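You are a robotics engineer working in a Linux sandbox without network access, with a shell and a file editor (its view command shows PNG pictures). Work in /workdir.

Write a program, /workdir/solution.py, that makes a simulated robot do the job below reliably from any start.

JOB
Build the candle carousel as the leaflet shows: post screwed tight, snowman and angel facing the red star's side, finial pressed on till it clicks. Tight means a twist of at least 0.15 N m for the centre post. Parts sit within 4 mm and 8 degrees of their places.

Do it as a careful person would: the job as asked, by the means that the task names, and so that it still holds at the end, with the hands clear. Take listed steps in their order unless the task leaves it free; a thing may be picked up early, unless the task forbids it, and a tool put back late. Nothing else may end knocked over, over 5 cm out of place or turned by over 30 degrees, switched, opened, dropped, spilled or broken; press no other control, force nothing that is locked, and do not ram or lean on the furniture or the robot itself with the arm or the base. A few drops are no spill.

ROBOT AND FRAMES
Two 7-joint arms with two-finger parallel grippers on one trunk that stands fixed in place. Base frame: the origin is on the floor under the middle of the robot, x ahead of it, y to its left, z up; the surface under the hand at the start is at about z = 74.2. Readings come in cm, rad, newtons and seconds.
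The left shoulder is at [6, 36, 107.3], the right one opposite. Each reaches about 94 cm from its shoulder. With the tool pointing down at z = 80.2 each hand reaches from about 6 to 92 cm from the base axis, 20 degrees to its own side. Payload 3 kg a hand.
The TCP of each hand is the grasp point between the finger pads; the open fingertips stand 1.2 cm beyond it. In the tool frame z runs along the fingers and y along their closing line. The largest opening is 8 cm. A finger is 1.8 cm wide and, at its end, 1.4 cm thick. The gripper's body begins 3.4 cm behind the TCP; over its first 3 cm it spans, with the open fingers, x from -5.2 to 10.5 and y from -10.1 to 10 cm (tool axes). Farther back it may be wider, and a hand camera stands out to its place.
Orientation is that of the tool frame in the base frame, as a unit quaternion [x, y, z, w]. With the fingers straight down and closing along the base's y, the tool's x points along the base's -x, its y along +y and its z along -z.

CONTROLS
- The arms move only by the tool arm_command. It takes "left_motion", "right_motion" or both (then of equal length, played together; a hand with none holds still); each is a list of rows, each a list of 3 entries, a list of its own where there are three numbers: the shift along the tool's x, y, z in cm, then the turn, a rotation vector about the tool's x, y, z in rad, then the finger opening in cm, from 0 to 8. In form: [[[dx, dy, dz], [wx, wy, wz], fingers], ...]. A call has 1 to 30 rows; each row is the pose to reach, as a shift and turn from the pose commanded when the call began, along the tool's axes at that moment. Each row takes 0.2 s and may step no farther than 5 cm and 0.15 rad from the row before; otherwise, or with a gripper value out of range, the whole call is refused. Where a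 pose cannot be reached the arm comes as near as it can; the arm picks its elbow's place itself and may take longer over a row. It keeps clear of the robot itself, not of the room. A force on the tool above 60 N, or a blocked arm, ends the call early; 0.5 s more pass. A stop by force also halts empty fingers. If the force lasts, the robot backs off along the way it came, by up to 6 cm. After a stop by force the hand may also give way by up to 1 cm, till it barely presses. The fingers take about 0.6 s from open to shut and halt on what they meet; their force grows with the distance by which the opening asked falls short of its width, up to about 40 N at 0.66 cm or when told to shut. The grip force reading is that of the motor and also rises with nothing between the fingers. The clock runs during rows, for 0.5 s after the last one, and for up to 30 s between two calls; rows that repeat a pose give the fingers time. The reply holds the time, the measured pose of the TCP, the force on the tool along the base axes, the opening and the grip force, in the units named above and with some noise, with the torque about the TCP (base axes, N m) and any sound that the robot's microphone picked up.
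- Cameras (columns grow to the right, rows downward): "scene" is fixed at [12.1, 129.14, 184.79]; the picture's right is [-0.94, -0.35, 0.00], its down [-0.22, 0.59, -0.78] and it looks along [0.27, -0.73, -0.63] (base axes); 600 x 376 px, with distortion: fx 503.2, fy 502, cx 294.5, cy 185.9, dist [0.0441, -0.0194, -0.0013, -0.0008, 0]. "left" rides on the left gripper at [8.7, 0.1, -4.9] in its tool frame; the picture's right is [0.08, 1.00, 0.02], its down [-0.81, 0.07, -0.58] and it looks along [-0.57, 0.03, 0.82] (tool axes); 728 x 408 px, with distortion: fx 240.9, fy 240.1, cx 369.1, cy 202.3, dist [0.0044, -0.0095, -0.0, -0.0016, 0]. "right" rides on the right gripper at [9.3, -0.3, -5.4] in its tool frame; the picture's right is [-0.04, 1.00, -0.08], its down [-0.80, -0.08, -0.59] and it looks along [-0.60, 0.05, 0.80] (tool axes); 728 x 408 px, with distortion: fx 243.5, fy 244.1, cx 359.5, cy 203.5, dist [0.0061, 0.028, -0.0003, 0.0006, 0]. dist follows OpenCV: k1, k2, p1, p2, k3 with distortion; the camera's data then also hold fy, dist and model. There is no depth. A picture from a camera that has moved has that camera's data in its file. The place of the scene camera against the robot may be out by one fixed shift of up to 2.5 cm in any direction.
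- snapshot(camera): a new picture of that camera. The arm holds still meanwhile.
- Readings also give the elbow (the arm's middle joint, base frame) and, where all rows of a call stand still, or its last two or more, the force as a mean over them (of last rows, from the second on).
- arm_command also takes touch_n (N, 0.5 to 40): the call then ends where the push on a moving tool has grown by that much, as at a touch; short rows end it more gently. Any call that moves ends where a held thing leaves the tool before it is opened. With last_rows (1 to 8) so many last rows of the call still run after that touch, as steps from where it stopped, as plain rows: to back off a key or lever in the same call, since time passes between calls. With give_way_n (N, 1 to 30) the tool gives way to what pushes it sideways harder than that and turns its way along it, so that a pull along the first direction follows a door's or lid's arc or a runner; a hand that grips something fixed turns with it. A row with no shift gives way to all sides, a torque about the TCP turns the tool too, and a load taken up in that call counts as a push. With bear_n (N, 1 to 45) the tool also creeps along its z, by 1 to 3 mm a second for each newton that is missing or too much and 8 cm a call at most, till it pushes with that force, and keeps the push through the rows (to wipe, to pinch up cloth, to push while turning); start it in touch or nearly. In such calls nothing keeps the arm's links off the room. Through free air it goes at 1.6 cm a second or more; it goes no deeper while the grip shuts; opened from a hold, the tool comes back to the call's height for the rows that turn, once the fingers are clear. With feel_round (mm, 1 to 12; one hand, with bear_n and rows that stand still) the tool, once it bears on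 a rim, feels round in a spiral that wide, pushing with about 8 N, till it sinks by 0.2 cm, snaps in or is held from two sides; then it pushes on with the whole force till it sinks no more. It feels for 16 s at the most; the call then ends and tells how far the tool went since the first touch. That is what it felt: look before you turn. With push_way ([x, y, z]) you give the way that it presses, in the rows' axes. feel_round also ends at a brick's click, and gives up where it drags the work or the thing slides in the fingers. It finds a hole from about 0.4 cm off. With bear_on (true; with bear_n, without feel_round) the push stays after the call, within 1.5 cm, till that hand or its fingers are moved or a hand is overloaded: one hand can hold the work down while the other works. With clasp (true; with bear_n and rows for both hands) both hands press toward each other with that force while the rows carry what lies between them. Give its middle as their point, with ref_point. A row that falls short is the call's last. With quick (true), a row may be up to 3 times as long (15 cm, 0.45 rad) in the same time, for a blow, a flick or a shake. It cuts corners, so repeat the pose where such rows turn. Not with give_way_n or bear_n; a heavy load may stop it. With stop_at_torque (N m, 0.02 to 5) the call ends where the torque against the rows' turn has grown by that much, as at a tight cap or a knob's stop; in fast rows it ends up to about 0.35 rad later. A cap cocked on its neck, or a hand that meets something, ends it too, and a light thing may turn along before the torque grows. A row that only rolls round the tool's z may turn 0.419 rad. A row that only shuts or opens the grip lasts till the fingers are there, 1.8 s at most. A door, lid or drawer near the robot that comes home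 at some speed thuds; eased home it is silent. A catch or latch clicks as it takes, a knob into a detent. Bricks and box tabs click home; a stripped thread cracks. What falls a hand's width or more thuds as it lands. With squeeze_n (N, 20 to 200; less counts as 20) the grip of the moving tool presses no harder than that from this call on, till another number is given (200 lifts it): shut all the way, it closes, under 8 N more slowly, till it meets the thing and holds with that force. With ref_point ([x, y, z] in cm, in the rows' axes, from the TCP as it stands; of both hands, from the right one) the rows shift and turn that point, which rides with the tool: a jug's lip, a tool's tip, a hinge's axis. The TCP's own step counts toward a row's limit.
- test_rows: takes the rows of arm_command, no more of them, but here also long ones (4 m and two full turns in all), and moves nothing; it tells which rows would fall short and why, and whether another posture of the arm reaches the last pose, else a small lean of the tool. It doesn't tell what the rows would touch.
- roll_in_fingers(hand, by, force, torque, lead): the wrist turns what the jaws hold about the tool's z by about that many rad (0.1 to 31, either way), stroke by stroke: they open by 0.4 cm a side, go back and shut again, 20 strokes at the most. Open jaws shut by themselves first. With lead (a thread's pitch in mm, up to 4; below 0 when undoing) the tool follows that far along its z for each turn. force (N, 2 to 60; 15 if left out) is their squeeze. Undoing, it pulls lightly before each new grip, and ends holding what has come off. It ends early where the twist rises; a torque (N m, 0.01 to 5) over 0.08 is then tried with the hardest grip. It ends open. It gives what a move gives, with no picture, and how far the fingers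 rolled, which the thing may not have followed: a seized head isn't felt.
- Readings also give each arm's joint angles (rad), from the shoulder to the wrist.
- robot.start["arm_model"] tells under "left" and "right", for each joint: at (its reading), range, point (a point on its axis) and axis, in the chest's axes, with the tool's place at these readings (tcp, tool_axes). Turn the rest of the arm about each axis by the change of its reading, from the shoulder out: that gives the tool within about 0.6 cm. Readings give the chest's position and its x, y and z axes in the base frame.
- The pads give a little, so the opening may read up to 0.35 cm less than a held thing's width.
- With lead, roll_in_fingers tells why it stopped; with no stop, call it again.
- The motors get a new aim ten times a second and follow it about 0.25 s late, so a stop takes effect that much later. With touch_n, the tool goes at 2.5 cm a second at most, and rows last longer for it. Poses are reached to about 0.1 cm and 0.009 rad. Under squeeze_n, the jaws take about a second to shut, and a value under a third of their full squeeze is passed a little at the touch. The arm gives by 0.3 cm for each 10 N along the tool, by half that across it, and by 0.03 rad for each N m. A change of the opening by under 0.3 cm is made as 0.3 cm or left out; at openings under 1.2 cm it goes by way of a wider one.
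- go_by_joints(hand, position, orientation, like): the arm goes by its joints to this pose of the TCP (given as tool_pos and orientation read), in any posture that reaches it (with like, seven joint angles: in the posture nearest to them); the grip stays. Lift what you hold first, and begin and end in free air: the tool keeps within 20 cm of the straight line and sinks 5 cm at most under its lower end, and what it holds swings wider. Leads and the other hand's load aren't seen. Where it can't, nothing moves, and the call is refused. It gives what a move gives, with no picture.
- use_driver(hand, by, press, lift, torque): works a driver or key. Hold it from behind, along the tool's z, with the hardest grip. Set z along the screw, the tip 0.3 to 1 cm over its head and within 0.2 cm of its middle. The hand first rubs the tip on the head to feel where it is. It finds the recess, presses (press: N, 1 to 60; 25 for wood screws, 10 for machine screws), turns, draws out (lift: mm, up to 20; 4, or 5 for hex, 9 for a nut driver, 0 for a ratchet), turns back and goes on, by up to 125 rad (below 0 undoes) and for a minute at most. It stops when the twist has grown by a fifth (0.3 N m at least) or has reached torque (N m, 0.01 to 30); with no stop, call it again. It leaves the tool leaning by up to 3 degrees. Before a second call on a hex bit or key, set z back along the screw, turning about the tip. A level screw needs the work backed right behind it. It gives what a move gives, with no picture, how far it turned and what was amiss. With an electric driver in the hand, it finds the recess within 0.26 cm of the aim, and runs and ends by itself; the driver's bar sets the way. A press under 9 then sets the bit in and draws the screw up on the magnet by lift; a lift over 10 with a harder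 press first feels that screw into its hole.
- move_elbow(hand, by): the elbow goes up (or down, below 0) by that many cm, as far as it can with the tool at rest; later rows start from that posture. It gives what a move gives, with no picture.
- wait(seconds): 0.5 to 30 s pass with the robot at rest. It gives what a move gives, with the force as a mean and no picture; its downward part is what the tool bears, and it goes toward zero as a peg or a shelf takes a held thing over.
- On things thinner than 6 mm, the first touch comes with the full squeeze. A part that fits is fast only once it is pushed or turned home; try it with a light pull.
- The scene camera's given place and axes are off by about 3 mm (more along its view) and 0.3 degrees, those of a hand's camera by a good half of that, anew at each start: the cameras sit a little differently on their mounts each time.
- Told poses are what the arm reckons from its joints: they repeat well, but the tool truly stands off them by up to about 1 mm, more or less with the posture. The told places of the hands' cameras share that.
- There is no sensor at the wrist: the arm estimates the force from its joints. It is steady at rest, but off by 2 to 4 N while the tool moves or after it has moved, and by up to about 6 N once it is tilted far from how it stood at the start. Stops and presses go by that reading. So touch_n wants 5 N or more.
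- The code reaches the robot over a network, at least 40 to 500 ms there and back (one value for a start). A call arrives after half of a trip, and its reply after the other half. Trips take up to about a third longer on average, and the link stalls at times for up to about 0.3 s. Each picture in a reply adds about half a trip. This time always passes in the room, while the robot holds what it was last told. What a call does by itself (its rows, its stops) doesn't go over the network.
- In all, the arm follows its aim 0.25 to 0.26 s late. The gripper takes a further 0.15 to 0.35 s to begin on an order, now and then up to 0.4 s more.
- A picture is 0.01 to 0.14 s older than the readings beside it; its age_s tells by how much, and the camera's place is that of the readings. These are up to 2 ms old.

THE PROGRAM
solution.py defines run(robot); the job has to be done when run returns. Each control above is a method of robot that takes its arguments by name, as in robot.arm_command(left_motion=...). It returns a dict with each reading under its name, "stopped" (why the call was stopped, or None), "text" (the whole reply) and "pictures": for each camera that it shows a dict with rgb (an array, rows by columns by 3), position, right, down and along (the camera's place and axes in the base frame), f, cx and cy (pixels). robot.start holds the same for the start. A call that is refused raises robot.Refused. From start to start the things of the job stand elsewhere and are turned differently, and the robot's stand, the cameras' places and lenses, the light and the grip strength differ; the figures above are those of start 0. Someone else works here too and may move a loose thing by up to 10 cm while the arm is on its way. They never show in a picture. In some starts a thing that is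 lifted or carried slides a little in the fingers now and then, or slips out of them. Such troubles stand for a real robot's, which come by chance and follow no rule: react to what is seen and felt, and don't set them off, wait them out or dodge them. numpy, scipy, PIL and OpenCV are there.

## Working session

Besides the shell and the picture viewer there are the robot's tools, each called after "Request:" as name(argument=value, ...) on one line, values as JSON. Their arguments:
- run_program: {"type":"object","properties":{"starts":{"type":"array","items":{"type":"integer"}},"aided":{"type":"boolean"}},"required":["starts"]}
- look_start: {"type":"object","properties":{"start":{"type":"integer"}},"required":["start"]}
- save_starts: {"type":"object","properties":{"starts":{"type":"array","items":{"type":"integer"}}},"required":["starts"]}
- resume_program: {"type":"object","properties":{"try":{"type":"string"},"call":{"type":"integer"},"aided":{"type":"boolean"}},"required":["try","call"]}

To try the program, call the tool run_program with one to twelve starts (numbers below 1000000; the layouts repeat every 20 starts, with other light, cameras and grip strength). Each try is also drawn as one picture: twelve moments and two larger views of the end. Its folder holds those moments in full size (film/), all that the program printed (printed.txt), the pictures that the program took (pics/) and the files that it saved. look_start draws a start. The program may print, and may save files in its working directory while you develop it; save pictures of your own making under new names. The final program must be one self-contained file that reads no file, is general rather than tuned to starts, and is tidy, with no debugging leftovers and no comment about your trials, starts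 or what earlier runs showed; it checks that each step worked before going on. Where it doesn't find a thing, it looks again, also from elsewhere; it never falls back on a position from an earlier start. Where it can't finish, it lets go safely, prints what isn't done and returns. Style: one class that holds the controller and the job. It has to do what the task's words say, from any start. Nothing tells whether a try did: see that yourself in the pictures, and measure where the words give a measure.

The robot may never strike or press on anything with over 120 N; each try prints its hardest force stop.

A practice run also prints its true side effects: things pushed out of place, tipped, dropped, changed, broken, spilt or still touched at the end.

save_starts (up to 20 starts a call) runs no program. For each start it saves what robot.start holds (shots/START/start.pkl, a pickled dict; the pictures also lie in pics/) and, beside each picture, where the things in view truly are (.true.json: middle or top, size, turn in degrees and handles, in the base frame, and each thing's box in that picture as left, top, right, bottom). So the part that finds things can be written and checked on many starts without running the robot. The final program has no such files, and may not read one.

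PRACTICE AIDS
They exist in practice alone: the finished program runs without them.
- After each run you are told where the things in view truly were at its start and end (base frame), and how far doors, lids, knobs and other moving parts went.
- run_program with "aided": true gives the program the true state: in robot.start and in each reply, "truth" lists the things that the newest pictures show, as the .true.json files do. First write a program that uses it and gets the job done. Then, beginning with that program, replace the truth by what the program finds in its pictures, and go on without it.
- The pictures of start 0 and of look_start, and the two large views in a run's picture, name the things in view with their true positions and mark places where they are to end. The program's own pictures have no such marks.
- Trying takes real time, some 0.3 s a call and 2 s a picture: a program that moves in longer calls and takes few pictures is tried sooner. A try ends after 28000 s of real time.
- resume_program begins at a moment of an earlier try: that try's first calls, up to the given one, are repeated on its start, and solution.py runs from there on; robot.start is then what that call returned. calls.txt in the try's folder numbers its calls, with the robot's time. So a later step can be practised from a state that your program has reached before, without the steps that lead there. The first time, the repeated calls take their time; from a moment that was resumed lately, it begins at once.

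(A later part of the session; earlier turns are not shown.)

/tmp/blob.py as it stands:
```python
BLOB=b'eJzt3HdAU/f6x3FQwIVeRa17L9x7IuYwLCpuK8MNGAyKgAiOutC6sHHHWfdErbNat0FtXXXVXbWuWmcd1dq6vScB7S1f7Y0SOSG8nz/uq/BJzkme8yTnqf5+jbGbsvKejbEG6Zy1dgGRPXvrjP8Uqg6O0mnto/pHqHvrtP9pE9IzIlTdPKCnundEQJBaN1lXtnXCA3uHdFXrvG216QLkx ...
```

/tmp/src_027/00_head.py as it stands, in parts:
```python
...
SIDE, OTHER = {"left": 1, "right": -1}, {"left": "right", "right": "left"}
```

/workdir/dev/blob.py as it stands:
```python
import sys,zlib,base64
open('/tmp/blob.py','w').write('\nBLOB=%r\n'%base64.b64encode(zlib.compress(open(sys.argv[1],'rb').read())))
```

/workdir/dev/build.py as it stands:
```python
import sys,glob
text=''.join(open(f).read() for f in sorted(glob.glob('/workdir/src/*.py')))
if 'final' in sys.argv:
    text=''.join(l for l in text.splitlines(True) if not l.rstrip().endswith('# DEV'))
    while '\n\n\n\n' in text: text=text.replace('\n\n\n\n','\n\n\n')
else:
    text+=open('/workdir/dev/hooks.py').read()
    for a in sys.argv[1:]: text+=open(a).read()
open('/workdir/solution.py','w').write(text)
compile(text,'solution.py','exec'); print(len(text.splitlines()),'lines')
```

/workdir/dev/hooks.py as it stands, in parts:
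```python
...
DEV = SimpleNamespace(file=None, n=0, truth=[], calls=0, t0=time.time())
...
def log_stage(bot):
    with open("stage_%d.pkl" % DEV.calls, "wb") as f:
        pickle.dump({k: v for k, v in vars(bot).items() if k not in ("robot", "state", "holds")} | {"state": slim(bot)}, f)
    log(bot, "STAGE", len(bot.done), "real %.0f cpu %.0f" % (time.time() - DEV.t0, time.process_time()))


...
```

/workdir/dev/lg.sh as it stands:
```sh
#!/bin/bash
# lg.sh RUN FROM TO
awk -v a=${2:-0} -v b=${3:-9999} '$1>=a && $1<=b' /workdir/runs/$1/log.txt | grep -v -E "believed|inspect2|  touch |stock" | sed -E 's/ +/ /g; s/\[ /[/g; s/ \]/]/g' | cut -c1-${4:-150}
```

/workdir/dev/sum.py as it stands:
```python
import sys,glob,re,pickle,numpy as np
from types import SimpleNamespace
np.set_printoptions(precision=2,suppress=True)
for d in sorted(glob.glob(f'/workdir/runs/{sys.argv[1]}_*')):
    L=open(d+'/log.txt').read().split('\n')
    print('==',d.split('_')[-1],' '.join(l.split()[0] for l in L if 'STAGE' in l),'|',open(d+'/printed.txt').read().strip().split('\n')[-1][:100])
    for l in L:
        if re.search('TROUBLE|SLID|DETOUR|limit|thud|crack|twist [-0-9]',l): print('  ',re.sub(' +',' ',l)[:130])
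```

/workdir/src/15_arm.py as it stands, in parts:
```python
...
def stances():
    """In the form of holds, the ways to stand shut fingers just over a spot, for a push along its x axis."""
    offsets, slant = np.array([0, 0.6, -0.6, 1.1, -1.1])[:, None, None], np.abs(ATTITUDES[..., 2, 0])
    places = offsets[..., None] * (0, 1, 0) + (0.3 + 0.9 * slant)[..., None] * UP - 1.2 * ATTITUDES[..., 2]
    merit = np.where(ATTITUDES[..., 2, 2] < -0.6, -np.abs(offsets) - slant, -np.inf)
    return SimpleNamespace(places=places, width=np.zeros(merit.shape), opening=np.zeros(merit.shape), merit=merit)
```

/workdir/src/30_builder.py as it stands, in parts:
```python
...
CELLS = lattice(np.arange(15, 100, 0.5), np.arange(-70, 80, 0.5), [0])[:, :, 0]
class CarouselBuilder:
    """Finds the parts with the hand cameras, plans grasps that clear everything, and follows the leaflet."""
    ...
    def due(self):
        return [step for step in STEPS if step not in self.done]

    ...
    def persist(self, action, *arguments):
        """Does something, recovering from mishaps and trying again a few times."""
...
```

```bash
cd /workdir && cat > dev/scen3.py <<'EOF'


def dev_run(robot):
    DEV.file, DEV.calls, DEV.t0 = None, 0, time.time()
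    bot = CarouselBuilder.__new__(CarouselBuilder)
    vars(bot).update(pickle.loads(__import__("zlib").decompress(__import__("base64").b64decode(BLOB))))
    bot.robot, bot.state, bot.tried = robot, robot.start, []
    bot.holds = {(h, "spot"): stances() for h in SIDE}
    if getattr(bot, "brink", None) is None:
        bot.brink = (CELLS[bot.bare][:, 0].min() - 2.5, 0)
    try:
        for _ in range(3):
            if bot.due():
                log_stage(bot)
                bot.persist(bot.mount, bot.due()[0])
        print('due', bot.due())
    except Exception:
        print(traceback.format_exc()[-900:])
    log_stage(bot)
EOF
python dev/blob.py runs/035_start1015/stage_25.pkl && python dev/build.py /tmp/blob.py dev/scen3.py
```

```text
1952 lines
```

Request:
resume_program(try="035_start1015", call=1337, aided=true)

```text
start 1015: the program ran to its end; ended at 3601 s after 101 calls; force stops 0; side effects: none; picture: runs/036_start1015/film.png
truly, at the start (base frame, cm): carousel base middle [70.6, 15.1, 75.8], turned -95.0 degrees; fan wheel middle [69.3, 42.0, 76.2], turned 132.0 degrees; wooden tree middle [75.3, -1.3, 78.3], turned -33.0 degrees; wooden snowman middle [60.1, -7.1, 78.1], turned 92.0 degrees; wooden angel middle [69.6, -3.8, 77.9], turned 145.0 degrees; thin candle middle [64.6, -14.0, 78.3], turned 16.0 degrees; thin candle middle [69.9, -9.3, 78.3], turned 96.0 degrees; thin candle middle [74.9, -12.1, 78.3], turned 149.0 degrees; thin candle middle [80.7, -7.7, 78.3], turned 94.0 degrees; centre post middle [57.4, 31.5, 84.5], turned 57.0 degrees; brass finial middle [55.2, 37.5, 75.8], turned -110.0 degrees; candle board middle [71.3, -7.5, 74.9], turned -69.0 degrees; fan board middle [67.1, 37.8, 75.3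], turned -87.0 degrees
truly, at the end (base frame, cm): carousel base middle [46.3, 7.9, 75.8], turned -54.0 degrees; fan wheel middle [46.3, 8.0, 93.6], turned 78.0 degrees; wooden tree middle [50.6, 11.0, 79.9], turned -87.0 degrees; wooden snowman middle [42.5, 11.1, 79.7], turned -52.0 degrees; wooden angel middle [48.2, 3.2, 79.5], turned -58.0 degrees; thin candle middle [47.6, 16.3, 79.9], turned -40.0 degrees; thin candle middle [54.7, 6.6, 79.9], turned -154.0 degrees; thin candle middle [38.0, 9.2, 79.9], turned -147.0 degrees; thin candle middle [45.0, -0.4, 79.9], turned 115.0 degrees; centre post middle [46.3, 7.9, 86.5], turned -155.0 degrees; brass finial middle [46.3, 7.9, 96.9], turned -113.0 degrees; candle board middle [71.3, -7.5, 74.9], turned -69.0 degrees
Trouble: go_by_joints was refused: it found no way there; nothing moved.
due []
```

```bash
cd /workdir && bash dev/lg.sh 036_start1015 0 170 170 | head -60
```

```text
 0 3236 STAGE 9 real 0 cpu 0
 10 3253 inspect3 finial [40.66 18.81 74.85] t84 m0.57 p0.78 | err [-0.04 0.11 -0.05] t82
 10 3253 mount finial [-7.2 9.99 -20.59] False 0.0
 10 3253 NUDGE finial right [6.15 3.55 0.] [-0.24 0.89 1.76] 0.8
 15 3292 DETOUR go_by_joints was refused: it found no way there; nothing moved
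 19 3300 TROUBLE go_by_joints was refused: it found no way there; nothing moved
 25 3311 track base [46.51 7.92 75.94] t0 y-54.1 m0.60 p0.70 | err [0.21 0.02 0.14] t0 dy-0.1
 37 3334 inspect3 finial [40.83 18.88 74.93] t84 m0.56 p0.85 | err [0.13 0.18 0.03] t82
 37 3334 mount finial [-7.24 10.19 -20.51] False 0.0
 37 3334 NUDGE finial left [-6.86 -1.84 0.] [-0.46 -1.4 1.76] 0.2
 54 3426 inspect3 finial [37.57 17.1 74.93] t84 m0.55 p0.91 | err [-0.03 0.2 0.13] t85
 54 3426 mount finial [-10.33 8.13 -20.52] False 0.0
 54 3426 NUDGE finial right [3.55 6.15 0.] [0. -0.09 1.77] 0.5
 76 3530 inspect3 finial [40.26 22.9 74.93] t84 m0.52 p0.89 | err [0.06 0.3 0.13] t85
 76 3530 mount finial [-7.17 13.5 -20.52] False 0.0
 76 3530 grasp finial left way 5 lean 42 score 3.45
 81 3549 pregrasp d0.10e0.40 finial [40.26 22.81 74.93] t84 m0.40 p0.94 | err [0.06 0.21 0.13] t85
 84 3555 width 2.01 2.12 off [-0.01 -0. -0.1]
 88 3572 inhand here m0.30 finial [46.56 7.89 100.3] t0 m0.35 p0.89 | err [0.06 -0.01 0.1] t1
 91 3579 lowered [-0.08 -0.06 0.26] [1.3, 1.4, -0.6] True
 93 3583 mount finial [-0.08 -0.06 0.26] True 0.0
 98 3599 . arm_command heard: snap
 98 3599 pushed 16 [0.08 -0.18 -0.4] [-1.7, 0.2, 23.4] 0.0
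 99 3601 mount finial [-0.08 -0.06 0.26] True 0.0
 99 3601 STAGE 10 real 403 cpu 186
```

View /workdir/runs/036_start1015/film.png

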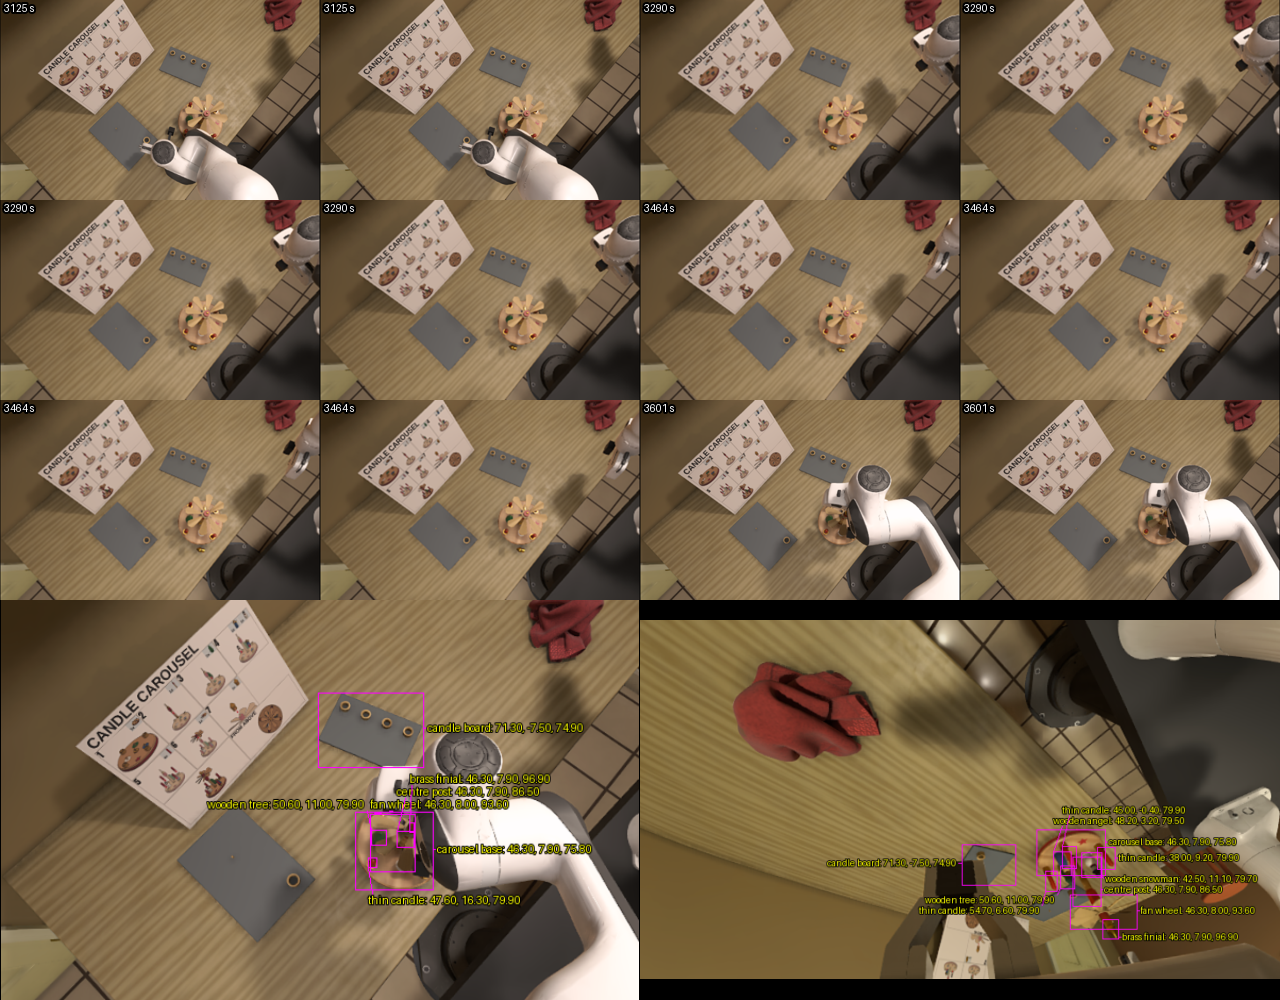

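```bash
cd /workdir && python dev/build.py
```

```text
1931 lines
```

Request:
run_program(starts=[1013,1015,1016,1020,1021,1022,1023,1024,1025,1026,1027,1028], aided=true)

```text
start 1013: the program ran to its end; ended at 1333 s after 485 calls; force stops 0; side effects: none; picture: runs/037_start1013/film.png
truly, at the start (base frame, cm): carousel base middle [65.2, 9.9, 77.0], turned -65.0 degrees; fan wheel middle [66.7, 33.2, 77.4], turned 178.0 degrees; wooden tree middle [70.8, -21.8, 78.7], turned 178.0 degrees; wooden snowman middle [60.5, -12.6, 79.4], turned -129.0 degrees; wooden angel middle [69.0, -9.1, 79.2], turned -98.0 degrees; thin candle middle [62.4, -16.8, 79.7], turned 125.0 degrees; thin candle middle [67.5, -15.5, 79.7], turned 43.0 degrees; thin candle middle [74.0, -12.4, 79.7], turned -144.0 degrees; thin candle middle [82.1, -10.4, 79.7], turned -96.0 degrees; centre post middle [52.6, 26.0, 86.1], turned 149.0 degrees; brass finial middle [52.6, 32.3, 77.0], turned 79.0 degrees; fan board middle [64.2, 32.9, 76.5], turned -98.0 degrees; candle board middle [71.2, -11.9, 76.1], turned -69.0 degrees; carousel leaflet middle [94.6, 6.8, 89.2], turned -81.0 degrees
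truly, at the end (base frame, cm): carousel base middle [43.8, 1.5, 77.0], turned -61.0 degrees; fan wheel middle [43.9, 1.5, 95.6], turned 118.0 degrees; wooden snowman middle [40.3, 5.3, 81.0], turned -61.0 degrees; wooden angel middle [45.2, -3.5, 80.8], turned -60.0 degrees; thin candle middle [46.2, 10.0, 81.3], turned 29.0 degrees; thin candle middle [35.4, 3.9, 81.3], turned 153.0 degrees; thin candle middle [41.4, -6.9, 81.3], turned -54.0 degrees; centre post middle [43.8, 1.5, 88.1], turned 138.0 degrees; brass finial middle [43.8, 1.5, 99.0], turned 7.0 degrees
The carousel is built.

start 1015: the program ran to its end; ended at 1279 s after 497 calls; force stops 0; side effects: none; picture: runs/037_start1015/film.png
truly, at the start (base frame, cm): carousel base middle [70.6, 15.1, 75.8], turned -95.0 degrees; fan wheel middle [69.3, 42.0, 76.2], turned 132.0 degrees; wooden tree middle [75.3, -1.3, 78.3], turned -33.0 degrees; wooden snowman middle [60.1, -7.1, 78.1], turned 92.0 degrees; wooden angel middle [69.6, -3.8, 77.9], turned 145.0 degrees; thin candle middle [64.6, -14.0, 78.3], turned 16.0 degrees; thin candle middle [69.9, -9.3, 78.3], turned 96.0 degrees; thin candle middle [74.9, -12.1, 78.3], turned 149.0 degrees; thin candle middle [80.7, -7.7, 78.3], turned 94.0 degrees; centre post middle [57.4, 31.5, 84.5], turned 57.0 degrees; brass finial middle [55.2, 37.5, 75.8], turned -110.0 degrees; candle board middle [71.3, -7.5, 74.9], turned -69.0 degrees; fan board middle [67.1, 37.8, 75.3], turned -87.0 degrees
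truly, at the end (base frame, cm): carousel base middle [45.5, 7.9, 75.8], turned -58.0 degrees; fan wheel middle [45.5, 7.9, 93.6], turned 73.0 degrees; wooden tree middle [50.0, 10.8, 79.9], turned -91.0 degrees; wooden snowman middle [41.9, 11.4, 79.7], turned -59.0 degrees; wooden angel middle [47.0, 3.2, 79.5], turned -57.0 degrees; thin candle middle [47.4, 16.1, 79.9], turned -47.0 degrees; thin candle middle [53.7, 6.0, 79.9], turned -159.0 degrees; thin candle middle [37.2, 9.8, 79.9], turned -136.0 degrees; thin candle middle [43.5, -0.4, 79.9], turned 172.0 degrees; centre post middle [45.5, 7.9, 86.5], turned -162.0 degrees; brass finial middle [45.5, 7.9, 96.9], turned -54.0 degrees
The carousel is built.

start 1016: the program ran to its end; ended at 1610 s after 626 calls; force stops 0; side effects: none; picture: runs/037_start1016/film.png
truly, at the start (base frame, cm): carousel base middle [76.4, -5.6, 75.8], turned -105.0 degrees; fan wheel middle [79.3, 23.7, 76.2], turned 42.0 degrees; wooden tree middle [65.1, -26.8, 78.3], turned -26.0 degrees; wooden snowman middle [70.4, -28.1, 78.1], turned -149.0 degrees; wooden angel middle [72.8, -22.9, 77.9], turned -154.0 degrees; thin candle middle [66.8, -31.2, 78.3], turned -67.0 degrees; thin candle middle [72.6, -32.0, 78.3], turned 47.0 degrees; thin candle middle [76.5, -28.5, 78.3], turned 158.0 degrees; thin candle middle [83.7, -29.2, 78.3], turned -118.0 degrees; centre post middle [67.0, 11.4, 84.5], turned 112.0 degrees; brass finial middle [59.3, 18.9, 74.9], turned 19.0 degrees; candle board middle [74.5, -27.8, 74.9], turned -76.0 degrees; fan board middle [76.5, 17.8, 75.3], turned -85.0 degrees
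truly, at the end (base frame, cm): carousel base middle [48.4, -1.6, 75.8], turned 55.0 degrees; fan wheel middle [48.5, -1.7, 93.5], turned 98.0 degrees; wooden tree middle [44.1, 1.4, 79.9], turned 29.0 degrees; wooden snowman middle [46.7, -6.3, 79.7], turned 56.0 degrees; wooden angel middle [52.2, 1.6, 79.5], turned 55.0 degrees; thin candle middle [47.0, 6.6, 79.9], turned 110.0 degrees; thin candle middle [40.2, -3.1, 79.9], turned -137.0 degrees; thin candle middle [49.9, -9.9, 79.9], turned -148.0 degrees; thin candle middle [56.7, -0.2, 79.9], turned -32.0 degrees; centre post middle [48.4, -1.6, 86.4], turned 63.0 degrees; brass finial middle [48.4, -1.6, 96.7], turned -15.0 degrees
Trouble: the base has moved.
Trouble: the base has moved.
The carousel is built.

start 1020: the program ran to its end; ended at 1593 s after 587 calls; force stops 0; side effects: none; picture: runs/037_start1020/film.png
truly, at the start (base frame, cm): carousel base middle [65.9, 4.7, 76.1], turned -100.0 degrees; fan wheel middle [69.8, 34.0, 76.5], turned -68.0 degrees; wooden tree middle [68.4, -14.1, 78.5], turned -25.0 degrees; wooden snowman middle [61.7, -16.5, 78.3], turned 113.0 degrees; wooden angel middle [60.1, -32.4, 75.4], turned -25.0 degrees; thin candle middle [51.9, -19.8, 78.5], turned 57.0 degrees; thin candle middle [59.3, -19.9, 78.5], turned 46.0 degrees; thin candle middle [66.0, -19.3, 78.5], turned -147.0 degrees; thin candle middle [69.7, -18.9, 78.5], turned 108.0 degrees; centre post middle [56.2, 29.8, 84.3], turned 106.0 degrees; brass finial middle [56.0, 38.9, 76.1], turned 26.0 degrees; candle board middle [62.3, -16.8, 75.3], turned -96.0 degrees; fan board middle [66.0, 34.3, 75.6], turned -95.0 degrees; carousel leaflet middle [91.6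, 4.4, 88.1], turned -94.0 degrees
truly, at the end (base frame, cm): carousel base middle [46.0, -0.1, 76.1], turned -111.0 degrees; fan wheel middle [46.1, -0.1, 92.7], turned -179.0 degrees; wooden tree middle [50.6, -1.8, 79.9], turned 150.0 degrees; wooden snowman middle [46.6, 4.5, 79.7], turned -111.0 degrees; wooden angel middle [43.4, -3.9, 79.5], turned -110.0 degrees; thin candle middle [53.3, 3.1, 79.9], turned 144.0 degrees; thin candle middle [42.8, 7.1, 79.9], turned 153.0 degrees; thin candle middle [38.9, -3.3, 79.9], turned -5.0 degrees; centre post middle [46.0, -0.1, 86.1], turned 22.0 degrees; brass finial middle [46.0, -0.1, 95.8], turned 35.0 degrees
Trying another viewpoint: there is no free way for the arm.
The carousel is built.

start 1021: the program ran to its end; ended at 1470 s after 568 calls; force stops 0; side effects: none; picture: runs/037_start1021/film.png
truly, at the start (base frame, cm): carousel base middle [68.9, 20.3, 75.5], turned -84.0 degrees; fan wheel middle [74.5, 43.3, 75.8], turned 22.0 degrees; wooden tree middle [66.4, -4.9, 77.8], turned -66.0 degrees; wooden snowman middle [69.7, 1.6, 77.6], turned 93.0 degrees; wooden angel middle [71.7, -2.9, 77.4], turned 63.0 degrees; thin candle middle [63.8, -10.0, 77.8], turned -27.0 degrees; thin candle middle [70.3, -7.2, 77.8], turned -32.0 degrees; thin candle middle [77.1, -7.4, 77.8], turned -92.0 degrees; thin candle middle [82.1, -3.1, 77.8], turned 76.0 degrees; centre post middle [60.8, 39.0, 83.6], turned 135.0 degrees; brass finial middle [54.5, 47.4, 74.6], turned -116.0 degrees; fan board middle [70.6, 43.6, 75.0], turned -94.0 degrees; candle board middle [72.4, -3.4, 74.6], turned -81.0 degrees
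truly, at the end (base frame, cm): carousel base middle [45.8, 0.1, 75.5], turned 177.0 degrees; fan wheel middle [45.8, 0.0, 92.1], turned -162.0 degrees; wooden tree middle [45.5, -4.9, 79.3], turned 35.0 degrees; wooden angel middle [41.3, 1.4, 78.9], turned 176.0 degrees; thin candle middle [39.9, -5.2, 79.3], turned 165.0 degrees; thin candle middle [40.5, 6.0, 79.3], turned -47.0 degrees; centre post middle [45.8, 0.1, 85.5], turned -102.0 degrees; brass finial middle [45.8, 0.1, 95.2], turned 11.0 degrees
The carousel is built.

start 1022: the program ran to its end; ended at 1201 s after 491 calls; force stops 0; side effects: none; picture: runs/037_start1022/film.png
truly, at the start (base frame, cm): carousel base middle [65.3, 3.5, 75.1], turned -103.0 degrees; fan wheel middle [66.6, 31.5, 75.5], turned 18.0 degrees; wooden tree middle [73.6, -15.7, 77.4], turned -134.0 degrees; wooden snowman middle [60.4, -17.9, 77.2], turned 51.0 degrees; wooden angel middle [67.7, -7.3, 75.5], turned -1.0 degrees; thin candle middle [57.1, -20.4, 77.4], turned 28.0 degrees; thin candle middle [62.7, -23.4, 77.4], turned -38.0 degrees; thin candle middle [69.8, -19.9, 77.4], turned 80.0 degrees; thin candle middle [75.4, -19.3, 77.4], turned -110.0 degrees; centre post middle [51.4, 23.3, 83.1], turned -7.0 degrees; brass finial middle [46.2, 30.3, 74.3], turned 129.0 degrees; fan board middle [62.7, 29.5, 74.7], turned -90.0 degrees; candle board middle [66.3, -18.2, 74.3], turned -89.0 degrees; carousel leaflet middle [89.2, 4.3, 87.0], turned -89.0 degrees
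truly, at the end (base frame, cm): carousel base middle [46.1, 0.5, 75.1], turned -59.0 degrees; fan wheel middle [66.6, 31.5, 75.5], turned 18.0 degrees; wooden tree middle [50.4, 3.1, 78.8], turned 92.0 degrees; wooden snowman middle [45.6, -25.6, 76.4], turned -47.0 degrees; wooden angel middle [47.5, -3.9, 78.5], turned -59.0 degrees; thin candle middle [57.1, -20.4, 77.4], turned 28.0 degrees; thin candle middle [62.7, -23.4, 77.4], turned -38.0 degrees; thin candle middle [69.8, -19.9, 77.4], turned 80.0 degrees; thin candle middle [75.4, -19.3, 77.4], turned -110.0 degrees; centre post middle [46.1, 0.5, 84.9], turned 93.0 degrees; brass finial middle [46.2, 30.3, 74.3], turned 129.0 degrees
Trouble: the base slipped out of the fingers.
Trouble: there is no free way for the arm.
Trouble: there is no free way for the arm.
Trouble: there is no free way for the arm.
Trouble: there is no free way for the arm.
Trouble: there is no free way for the arm.
Trouble: there is no free way for the arm.
Trouble: there is no free way for the arm.
Trouble: there is no free way for the arm.
Giving up: it failed too often.
Not done: snowman, candle, candle, candle, candle, fan, finial.

start 1023: the program ran to its end; ended at 1398 s after 551 calls; force stops 0; side effects: none; picture: runs/037_start1023/film.png
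truly, at the start (base frame, cm): carousel base middle [66.8, 13.6, 75.1], turned 172.0 degrees; fan wheel middle [72.9, 35.6, 75.4], turned 145.0 degrees; wooden tree middle [61.8, -6.7, 77.4], turned 95.0 degrees; wooden snowman middle [82.4, -18.8, 76.3], turned -81.0 degrees; wooden angel middle [66.0, -10.0, 77.0], turned 27.0 degrees; thin candle middle [63.1, -12.8, 77.4], turned 142.0 degrees; thin candle middle [68.2, -14.0, 77.4], turned 37.0 degrees; thin candle middle [71.2, -14.0, 77.4], turned -71.0 degrees; thin candle middle [77.5, -10.1, 77.4], turned -27.0 degrees; centre post middle [57.3, 33.3, 83.0], turned -32.0 degrees; brass finial middle [53.1, 40.6, 74.2], turned 54.0 degrees; fan board middle [69.2, 36.2, 74.6], turned -99.0 degrees; candle board middle [70.2, -10.3, 74.2], turned -80.0 degrees
truly, at the end (base frame, cm): carousel base middle [43.5, 0.2, 75.1], turned -88.0 degrees; fan wheel middle [43.5, 0.2, 91.2], turned 70.0 degrees; wooden tree middle [48.4, 0.3, 78.8], turned 7.0 degrees; wooden snowman middle [42.2, 4.5, 78.6], turned -86.0 degrees; wooden angel middle [42.6, -4.2, 78.4], turned -87.0 degrees; thin candle middle [49.1, -5.0, 78.8], turned -169.0 degrees; thin candle middle [37.9, 5.4, 78.8], turned -4.0 degrees; thin candle middle [38.3, -5.4, 78.8], turned -67.0 degrees; thin candle middle [48.7, 5.8, 78.8], turned -116.0 degrees; centre post middle [43.5, 0.2, 84.8], turned 30.0 degrees; brass finial middle [43.5, 0.2, 94.2], turned 90.0 degrees
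The carousel is built.

start 1024: the program ran to its end; ended at 1372 s after 561 calls; force stops 0; side effects: none; picture: runs/037_start1024/film.png
truly, at the start (base frame, cm): carousel base middle [71.8, 13.1, 75.0], turned 8.0 degrees; fan wheel middle [74.9, 36.1, 75.3], turned 92.0 degrees; wooden tree middle [64.2, -5.5, 77.4], turned 154.0 degrees; wooden snowman middle [83.2, -0.4, 77.2], turned 106.0 degrees; wooden angel middle [74.5, -2.1, 77.0], turned 136.0 degrees; thin candle middle [64.1, -10.3, 77.4], turned -125.0 degrees; thin candle middle [69.3, -6.8, 77.4], turned 118.0 degrees; thin candle middle [74.6, -7.2, 77.4], turned 3.0 degrees; thin candle middle [82.4, -10.3, 77.4], turned 60.0 degrees; centre post middle [63.2, 27.7, 83.2], turned 36.0 degrees; brass finial middle [63.9, 49.8, 74.1], turned -150.0 degrees; fan board middle [71.0, 35.8, 74.5], turned -86.0 degrees; candle board middle [73.9, -5.1, 74.1], turned -85.0 degrees
truly, at the end (base frame, cm): carousel base middle [44.4, -0.6, 75.0], turned 51.0 degrees; fan wheel middle [44.3, -0.5, 91.9], turned 150.0 degrees; wooden tree middle [40.4, 2.6, 78.8], turned 130.0 degrees; wooden snowman middle [42.3, -4.9, 78.6], turned 53.0 degrees; wooden angel middle [48.1, 2.3, 78.4], turned 51.0 degrees; thin candle middle [43.6, 7.4, 78.8], turned -73.0 degrees; thin candle middle [36.4, -1.4, 78.8], turned 167.0 degrees; thin candle middle [45.2, -8.6, 78.8], turned 159.0 degrees; thin candle middle [52.3, 0.3, 78.8], turned 169.0 degrees; centre post middle [44.4, -0.6, 85.1], turned -56.0 degrees; brass finial middle [44.4, -0.6, 95.0], turned 2.0 degrees
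The carousel is built.

start 1025: the program ran to its end; ended at 1415 s after 561 calls; force stops 0; side effects: none; picture: runs/037_start1025/film.png
truly, at the start (base frame, cm): carousel base middle [70.7, -2.0, 75.3], turned -93.0 degrees; fan wheel middle [74.0, 25.4, 75.7], turned -16.0 degrees; wooden tree middle [53.1, -15.0, 77.8], turned 47.0 degrees; wooden snowman middle [80.4, -15.6, 76.0], turned 88.0 degrees; wooden angel middle [65.6, -17.0, 77.4], turned -7.0 degrees; thin candle middle [54.5, -22.8, 77.8], turned -55.0 degrees; thin candle middle [61.1, -25.4, 77.8], turned 18.0 degrees; thin candle middle [64.6, -27.5, 77.8], turned 21.0 degrees; thin candle middle [73.7, -24.0, 77.8], turned 98.0 degrees; centre post middle [59.0, 23.2, 84.0], turned -149.0 degrees; brass finial middle [58.3, 28.9, 75.3], turned 81.0 degrees; fan board middle [70.1, 26.3, 74.8], turned -104.0 degrees; candle board middle [64.0, -21.9, 74.4], turned -91.0 degrees; carousel leaflet middle [94.9, 0.6, 86.0], turned -102.0 degrees
truly, at the end (base frame, cm): carousel base middle [42.8, 4.1, 75.3], turned -64.0 degrees; fan wheel middle [42.8, 4.0, 93.0], turned -81.0 degrees; wooden tree middle [47.6, 6.4, 79.4], turned -3.0 degrees; wooden snowman middle [39.7, 7.9, 79.2], turned -65.0 degrees; wooden angel middle [43.9, -0.8, 79.0], turned -63.0 degrees; thin candle middle [50.8, 1.4, 79.4], turned -89.0 degrees; thin candle middle [45.6, 12.0, 79.4], turned -48.0 degrees; thin candle middle [34.9, 6.8, 79.4], turned -43.0 degrees; thin candle middle [40.1, -3.8, 79.4], turned 34.0 degrees; centre post middle [42.8, 4.1, 85.9], turned -43.0 degrees; brass finial middle [42.8, 4.1, 96.2], turned -71.0 degrees
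Trouble: the base slipped out of the fingers.
The carousel is built.

start 1026: the program ran to its end; ended at 1461 s after 541 calls; force stops 1, the hardest at 64 N; side effects: none; picture: runs/037_start1026/film.png
truly, at the start (base frame, cm): carousel base middle [63.4, 17.9, 76.5], turned -67.0 degrees; fan wheel middle [64.1, 42.3, 76.8], turned -177.0 degrees; wooden tree middle [56.4, -3.4, 78.8], turned 164.0 degrees; wooden snowman middle [75.5, -3.9, 78.6], turned 27.0 degrees; wooden angel middle [59.3, -1.9, 78.5], turned -20.0 degrees; thin candle middle [57.8, -9.8, 78.8], turned 51.0 degrees; thin candle middle [65.7, -5.1, 78.8], turned -59.0 degrees; thin candle middle [70.9, -8.8, 78.8], turned 156.0 degrees; thin candle middle [73.7, -8.6, 78.8], turned 30.0 degrees; centre post middle [56.2, 30.4, 84.5], turned -33.0 degrees; brass finial middle [52.9, 49.3, 75.6], turned 148.0 degrees; candle board middle [66.8, -3.9, 75.7], turned -86.0 degrees; fan board middle [61.4, 39.4, 76.0], turned -73.0 degrees
truly, at the end (base frame, cm): carousel base middle [37.6, 2.9, 76.5], turned -63.0 degrees; fan wheel middle [37.5, 2.9, 92.9], turned 121.0 degrees; wooden tree middle [41.9, 5.1, 80.3], turned 162.0 degrees; wooden snowman middle [34.5, 6.3, 80.1], turned -64.0 degrees; wooden angel middle [38.6, -1.6, 79.9], turned -63.0 degrees; thin candle middle [45.0, 0.5, 80.3], turned 18.0 degrees; thin candle middle [39.9, 10.3, 80.3], turned -49.0 degrees; thin candle middle [30.2, 5.2, 80.3], turned 121.0 degrees; thin candle middle [35.2, -4.5, 80.3], turned -30.0 degrees; centre post middle [37.6, 2.9, 86.3], turned 53.0 degrees; brass finial middle [37.6, 2.9, 95.9], turned 101.0 degrees; fan board middle [61.4, 39.4, 76.0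], turned -73.0 degrees
The carousel is built.

start 1027: the program ran to its end; ended at 1644 s after 614 calls; force stops 0; side effects: none; picture: runs/037_start1027/film.png
truly, at the start (base frame, cm): carousel base middle [62.6, 2.6, 76.4], turned -74.0 degrees; fan wheel middle [64.0, 27.6, 76.7], turned -99.0 degrees; wooden tree middle [61.1, -13.5, 78.9], turned 78.0 degrees; wooden snowman middle [68.3, -15.1, 78.7], turned -40.0 degrees; wooden angel middle [63.2, -21.3, 78.5], turned -18.0 degrees; thin candle middle [56.2, -19.7, 78.9], turned 118.0 degrees; thin candle middle [60.0, -22.6, 78.9], turned 95.0 degrees; thin candle middle [67.1, -23.0, 78.9], turned 98.0 degrees; thin candle middle [68.5, -25.7, 78.9], turned -148.0 degrees; centre post middle [52.4, 17.6, 85.1], turned -85.0 degrees; brass finial middle [44.5, 35.4, 75.4], turned 137.0 degrees; fan board middle [60.1, 26.3, 75.8], turned -71.0 degrees; carousel leaflet middle [88.8, 4.9, 87.3], turned -92.0 degrees; candle board middle [63.8, -20.0, 75.4], turned -108.0 degrees
truly, at the end (base frame, cm): carousel base middle [44.8, -0.5, 76.4], turned -90.0 degrees; fan wheel middle [44.8, -0.5, 94.2], turned 171.0 degrees; wooden tree middle [50.2, -0.6, 80.4], turned -11.0 degrees; wooden angel middle [43.7, -5.4, 80.0], turned -91.0 degrees; thin candle middle [50.9, -6.5, 80.4], turned -169.0 degrees; thin candle middle [38.9, 5.5, 80.4], turned 130.0 degrees; thin candle middle [38.9, -6.5, 80.4], turned 123.0 degrees; centre post middle [44.8, -0.5, 87.1], turned -101.0 degrees; brass finial middle [44.8, -0.5, 97.5], turned -7.0 degrees
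Trouble: the finial slipped out of the fingers.
Trouble: the finial slipped out of the fingers.
The carousel is built.

start 1028: the program ran to its end; ended at 1380 s after 583 calls; force stops 0; side effects: none; picture: runs/037_start1028/film.png
truly, at the start (base frame, cm): carousel base middle [58.7, 18.9, 76.0], turned 177.0 degrees; fan wheel middle [65.8, 44.6, 76.4], turned -159.0 degrees; wooden tree middle [55.1, 2.8, 77.6], turned -79.0 degrees; wooden snowman middle [67.2, -0.6, 78.3], turned -144.0 degrees; wooden angel middle [64.6, -9.0, 78.1], turned -161.0 degrees; thin candle middle [63.3, -6.3, 78.5], turned -110.0 degrees; thin candle middle [67.1, -6.3, 78.5], turned -56.0 degrees; thin candle middle [72.5, -4.8, 78.5], turned -135.0 degrees; thin candle middle [76.3, -4.9, 78.5], turned -147.0 degrees; centre post middle [52.5, 37.9, 84.5], turned 14.0 degrees; brass finial middle [54.0, 54.8, 75.1], turned 38.0 degrees; fan board middle [61.8, 44.3, 75.5], turned -85.0 degrees; candle board middle [68.8, -2.2, 75.1], turned -74.0 degrees; carousel leaflet middle [90.1, 23.0, 86.6], turned -89.0 degrees
truly, at the end (base frame, cm): carousel base middle [41.7, -12.2, 76.0], turned -64.0 degrees; fan wheel middle [41.8, -12.2, 93.3], turned 135.0 degrees; wooden tree middle [46.4, -10.0, 80.0], turned -143.0 degrees; wooden snowman middle [38.6, -8.5, 79.8], turned -63.0 degrees; wooden angel middle [42.7, -17.0, 79.6], turned -65.0 degrees; thin candle middle [49.5, -14.9, 80.0], turned 6.0 degrees; thin candle middle [44.4, -4.5, 80.0], turned -75.0 degrees; thin candle middle [34.0, -9.5, 80.0], turned 41.0 degrees; thin candle middle [39.0, -20.0, 80.0], turned -122.0 degrees; centre post middle [41.7, -12.2, 86.4],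 turned 102.0 degrees; brass finial middle [41.7, -12.2, 96.5], turned -98.0 degrees; fan board middle [61.8, 44.3, 75.5], turned -85.0 degrees
Trouble: the arm was stopped on its way.
The carousel is built.
```

```bash
cd /workdir && python dev/sum.py 037
```

```text
== start1013 59 120 158 196 238 279 319 360 418 452 485 | The carousel is built.
    112 351 twist 0.3 [-0.11, 0.13, 0.04] [138.0, -61.0]
== start1015 61 137 177 219 258 301 344 381 433 465 497 | The carousel is built.
    129 348 twist 0.37 [0.65, 0.83, 0.61] [-162.0, -58.0]
== start1016 99 219 260 304 342 386 428 471 526 559 626 | The carousel is built.
    49 107 TROUBLE the base has moved
    134 365 TROUBLE the base has moved
    183 566 twist 0.18 [0.1, 0.17, 0.1] [64.0, 56.0]
    208 622 twist 0.3 [0.14, 0.35, 0.24] [63.0, 55.0]
    572 1471 DETOUR there is no free way for the arm
== start1020 59 143 184 249 322 362 404 454 515 549 586 | The carousel is built.
    114 359 twist 0.16 [0.03, 0.03, 0.22] [35.0, -98.0]
    135 411 twist 0.35 [0.45, 0.41, -0.07] [25.0, -107.0]
    201 586 DETOUR go_by_joints was refused: it found no way there; nothing moved
    489 1328 DETOUR there is no free way for the arm
== start1021 62 124 214 260 304 348 392 432 491 529 568 | The carousel is built.
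    116 342 twist 0.32 [-0.12, 0.05, 0.08] [-101.0, 178.0]
== start1022 105 188 228 294 491 | Not done: snowman, candle, candle, candle, candle, fan, finial.
    77 192 TROUBLE the base slipped out of the fingers
    159 438 twist 0.27 [0.43, 0.92, 0.74] [93.0, -58.0]
    180 490 twist 0.36 [0.86, 0.71, 0.72] [93.0, -59.0]
    331 855 DETOUR there is no free way for the arm
    332 858 TROUBLE there is no free way for the arm
    353 901 DETOUR there is no free way for the arm
    354 904 TROUBLE there is no free way for the arm
    376 950 DETOUR there is no free way for the arm
    377 953 TROUBLE there is no free way for the arm
    399 1001 DETOUR there is no free way for the arm
    400 1003 TROUBLE there is no free way for the arm
    422 1049 DETOUR there is no free way for the arm
    423 1052 TROUBLE there is no free way for the arm
    445 1100 DETOUR there is no free way for the arm
    446 1102 TROUBLE there is no free way for the arm
    467 1146 DETOUR there is no free way for the arm
    468 1149 TROUBLE there is no free way for the arm
    489 1195 DETOUR there is no free way for the arm
    490 1198 TROUBLE there is no free way for the arm
== start1023 60 147 184 253 293 330 376 421 478 513 551 | The carousel is built.
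    118 340 twist 0.29 [-0.05, 0.23, -0.03] [30.0, -87.0]
    139 391 twist 0.38 [0.17, 0.4, 0.03] [30.0, -87.0]
    501 1278 inhand here m0.19 SLID fan [43.32 0.16 96.75] t0 m0.37 p0.87 | err [ 0.02 -0.04 0.15] t0
== start1024 67 128 166 235 298 342 387 428 484 519 561 | The carousel is built.
    120 355 twist 0.46 [0.5, 0.65, 0.36] [-60.0, 48.0]
== start1025 78 140 177 218 314 352 392 432 492 525 561 | The carousel is built.
    50 102 TROUBLE the base slipped out of the fingers
    132 367 twist 0.37 [0.42, 0.71, 0.83] [-43.0, -64.0]
== start1026 65 151 188 231 302 338 377 416 472 505 541 | The carousel is built.
    121 385 twist 0.28 [0.5, 0.83, 0.71] [53.0, -63.0]
    143 438 twist 0.53 [0.91, 0.83, 1.08] [53.0, -63.0]
    538 1455 . arm_command heard: snap stopped in row 7 (left hand): the force on the tool passed its limit at 64 N (the readings are
== start1027 63 145 181 229 273 312 355 399 455 489 614 | The carousel is built.
    116 361 twist 0.18 [0.48, 0.56, 0.65] [-102.0, -90.0]
    137 414 twist 0.44 [0.87, 0.88, 1.08] [-102.0, -90.0]
    510 1386 . go_by_joints heard: thud stopped (left hand): the held thing left the tool; the commanded pose is now the measured one
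    510 1386 DETOUR the finial slipped out of the fingers
    510 1386 TROUBLE the finial slipped out of the fingers
    560 1501 TROUBLE the finial slipped out of the fingers
== start1028 61 127 164 235 277 318 360 399 456 489 583 | The carousel is built.
    119 306 twist 0.45 [-0.01, 0.42, 0.48] [102.0, -64.0]
    528 1249 TROUBLE the arm was stopped on its way
```

```bash
cd /workdir && bash dev/lg.sh 037_start1022 294 356 260; echo; bash dev/lg.sh 037_start1026 525 545 260; echo;  bash dev/lg.sh 037_start1028 489 560 200
```

```text
 294 764 track base [46.04 0.49 75.2] t0 y-58.8 m0.57 p0.69 | err [-0.06 -0.01 0.1] t0 dy0.2
 294 764 inspect3 angel [47.38 -3.88 78.32] t1 y-58.6 m0.66 p0.66 c1.27 | err [-0.12 0.02 -0.18] t0 dy0.4
 294 764 mount angel [-0.02 -0.07 -0.1] True 0.2
 294 764 STAGE 3 real 669 cpu 88
 304 784 inspect3 snowman [60.32 -17.82 77.13] t0 y53.0 m0.62 p0.45 c0.81 | err [-0.08 0.08 -0.07] t0 dy2.0
 304 784 mount snowman [17.49 -21.54 -1.48] False 111.8
 304 784 grasp snowman right way 7 lean 0 score 3.91
 307 801 pregrasp d0.03e0.54 snowman [60.34 -17.85 77.13] t0 y53.0 m0.54 p0.49 c0.81 | err [-0.06 0.05 -0.07] t0 dy2.0
 310 808 width 2.0 2.03 off [-0.04 -0.04 -0.]
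 317 826 lowered [0.05 0.04 -0.16] [-1.3, -3.6, -0.3] True
 328 847 inspect3 snowman [45.53 -25.53 76.32] t0 y-47.0 m0.57 p0.37 c2.05 | err [-0.07 0.07 -0.08] t0 dy0.0
 328 847 mount snowman [2.7 -29.24 -2.28] False 11.8
 328 847 grasp snowman left way 4 lean -35 score 3.36
 331 855 no way [np.float64(-0.5), np.float64(-0.5), np.float64(-0.5), np.float64(-0.5), np.float64(-0.4), np.float64(-0.1), np.float64(0.7), np.float64(-1.2), np.float64(-2.3), np.float64(-4.6), np.float64(-5.8), np.float64(-4.7)] [39.99 50.01 108.38] [41.98 
 331 855 DETOUR there is no free way for the arm
 332 858 no way [np.float64(-0.2), np.float64(-0.2), np.float64(-0.2), np.float64(-0.2), np.float64(-0.2), np.float64(-0.2), np.float64(0.6), np.float64(-1.3), np.float64(-2.4), np.float64(-4.6), np.float64(-5.9), np.float64(-4.8)] [51.93 30.08 107.36] [41.98 
 332 858 TROUBLE there is no free way for the arm
 339 872 track base [46.1 0.41 75.2] t0 y-59.0 m0.59 p0.87 | err [-0. -0.09 0.1] t0 dy0.0
 350 893 inspect3 snowman [45.53 -25.52 76.33] t0 y-46.0 m0.55 p0.37 c2.05 | err [-0.07 0.08 -0.07] t0 dy1.0
 350 893 mount snowman [2.62 -29.16 -2.28] False 13.0
 350 893 grasp snowman left way 4 lean -35 score 3.36
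 353 901 no way [np.float64(-0.4), np.float64(-0.4), np.float64(-0.4), np.float64(-0.4), np.float64(-0.4), np.float64(-0.0), np.float64(0.5), np.float64(-1.4), np.float64(-2.6), np.float64(-4.8), np.float64(-6.0), np.float64(-4.6)] [40.02 50. 108.38] [42.01 -2
 353 901 DETOUR there is no free way for the arm
 354 904 no way [np.float64(-0.2), np.float64(-0.2), np.float64(-0.2), np.float64(-0.2), np.float64(-0.2), np.float64(-0.1), np.float64(0.6), np.float64(-1.4), np.float64(-2.6), np.float64(-4.8), np.float64(-6.0), np.float64(-4.6)] [51.92 30.06 107.35] [42.01 
 354 904 TROUBLE there is no free way for the arm

 526 1421 inhand here m0.33 finial [37.57 2.74 99.37] t0 m0.36 p0.82 | err [-0.03 0.04 0.17] t1
 529 1429 lowered [-0.01 0.04 0.19] [2.0, -3.8, 3.6] True
 531 1433 mount finial [-0.01 0.04 0.19] True 0.0
 536 1450 pushed 16 [0.11 -0.13 -0.37] [-1.1, 0.2, 16.2] 0.62
 537 1453 pushed 24 [0.11 -0.18 -0.45] [-2.1, 1.6, 24.7] 0.59
 538 1455 . arm_command heard: snap stopped in row 7 (left hand): the force on the tool passed its limit at 64 N (the readings are from after the stop); the commanded pose is now the mea
 538 1455 pushed 32 [0.3 -0.33 -0.23] [0.1, 0.2, 9.5] 0.0
 539 1457 mount finial [-0.01 0.04 0.19] True 0.0
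 541 1461 STAGE 10 real 1223 cpu 113

 489 1173 inspect3 fan [41.74 -12.29 93.46] t0 m0.59 p0.81 | err [0.04 0.01 0.16] t0
 489 1173 mount fan [0.01 -0.02 -0.05] True 0.0
 489 1173 STAGE 9 real 1013 cpu 114
 497 1187 inspect3 finial [53.95 54.8 75.31] t84 m0.48 p0.89 | err [-0.05 -0. 0.21] t85
 497 1187 mount finial [13.56 68.09 -19.81] False 0.0
 497 1187 grasp finial left way 5 lean 516 score -0.65
 500 1199 pregrasp d0.06e0.43 finial [53.92 54.75 75.31] t84 m0.43 p0.92 | err [-0.08 -0.05 0.21] t85
 503 1205 width 3.35 3.38 off [0.01 -0.05 0.02]
 509 1214 lowered [-0.03 -0. 0.05] [-2.1, 0.3, 1.8] True
 520 1232 inspect3 finial [39.91 25.92 75.3] t84 m0.48 p0.90 | err [-0.09 0.02 0.1] t82
 520 1232 mount finial [-0.13 38.19 -19.82] False 0.0
 520 1232 grasp finial right way 5 lean 42 score 3.77
 528 1249 . arm_command right hand out of reach, approached as far as the arm can: row 8 (row 8: the arm would meet the other arm; short by 1.1 cm and 0.0 rad)
 528 1249 TROUBLE the arm was stopped on its way
 538 1272 track base [41.7 -12.3 76.15] t0 y-64.4 m0.55 p0.40 | err [0. -0.1 0.15] t0 dy-0.4
 548 1291 inspect3 finial [39.89 25.85 75.33] t84 m0.46 p0.88 | err [-0.11 -0.05 0.13] t82
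 548 1291 mount finial [-0.13 38.2 -19.79] False 0.0
 548 1291 grasp finial right way 5 lean 42 score 3.82
 557 1316 pregrasp d0.05e0.46 finial [39.84 25.83 75.33] t84 m0.46 p0.90 | err [-0.16 -0.07 0.13] t82
 560 1321 width 1.94 2.05 off [-0.02 0.1 -0.]
```

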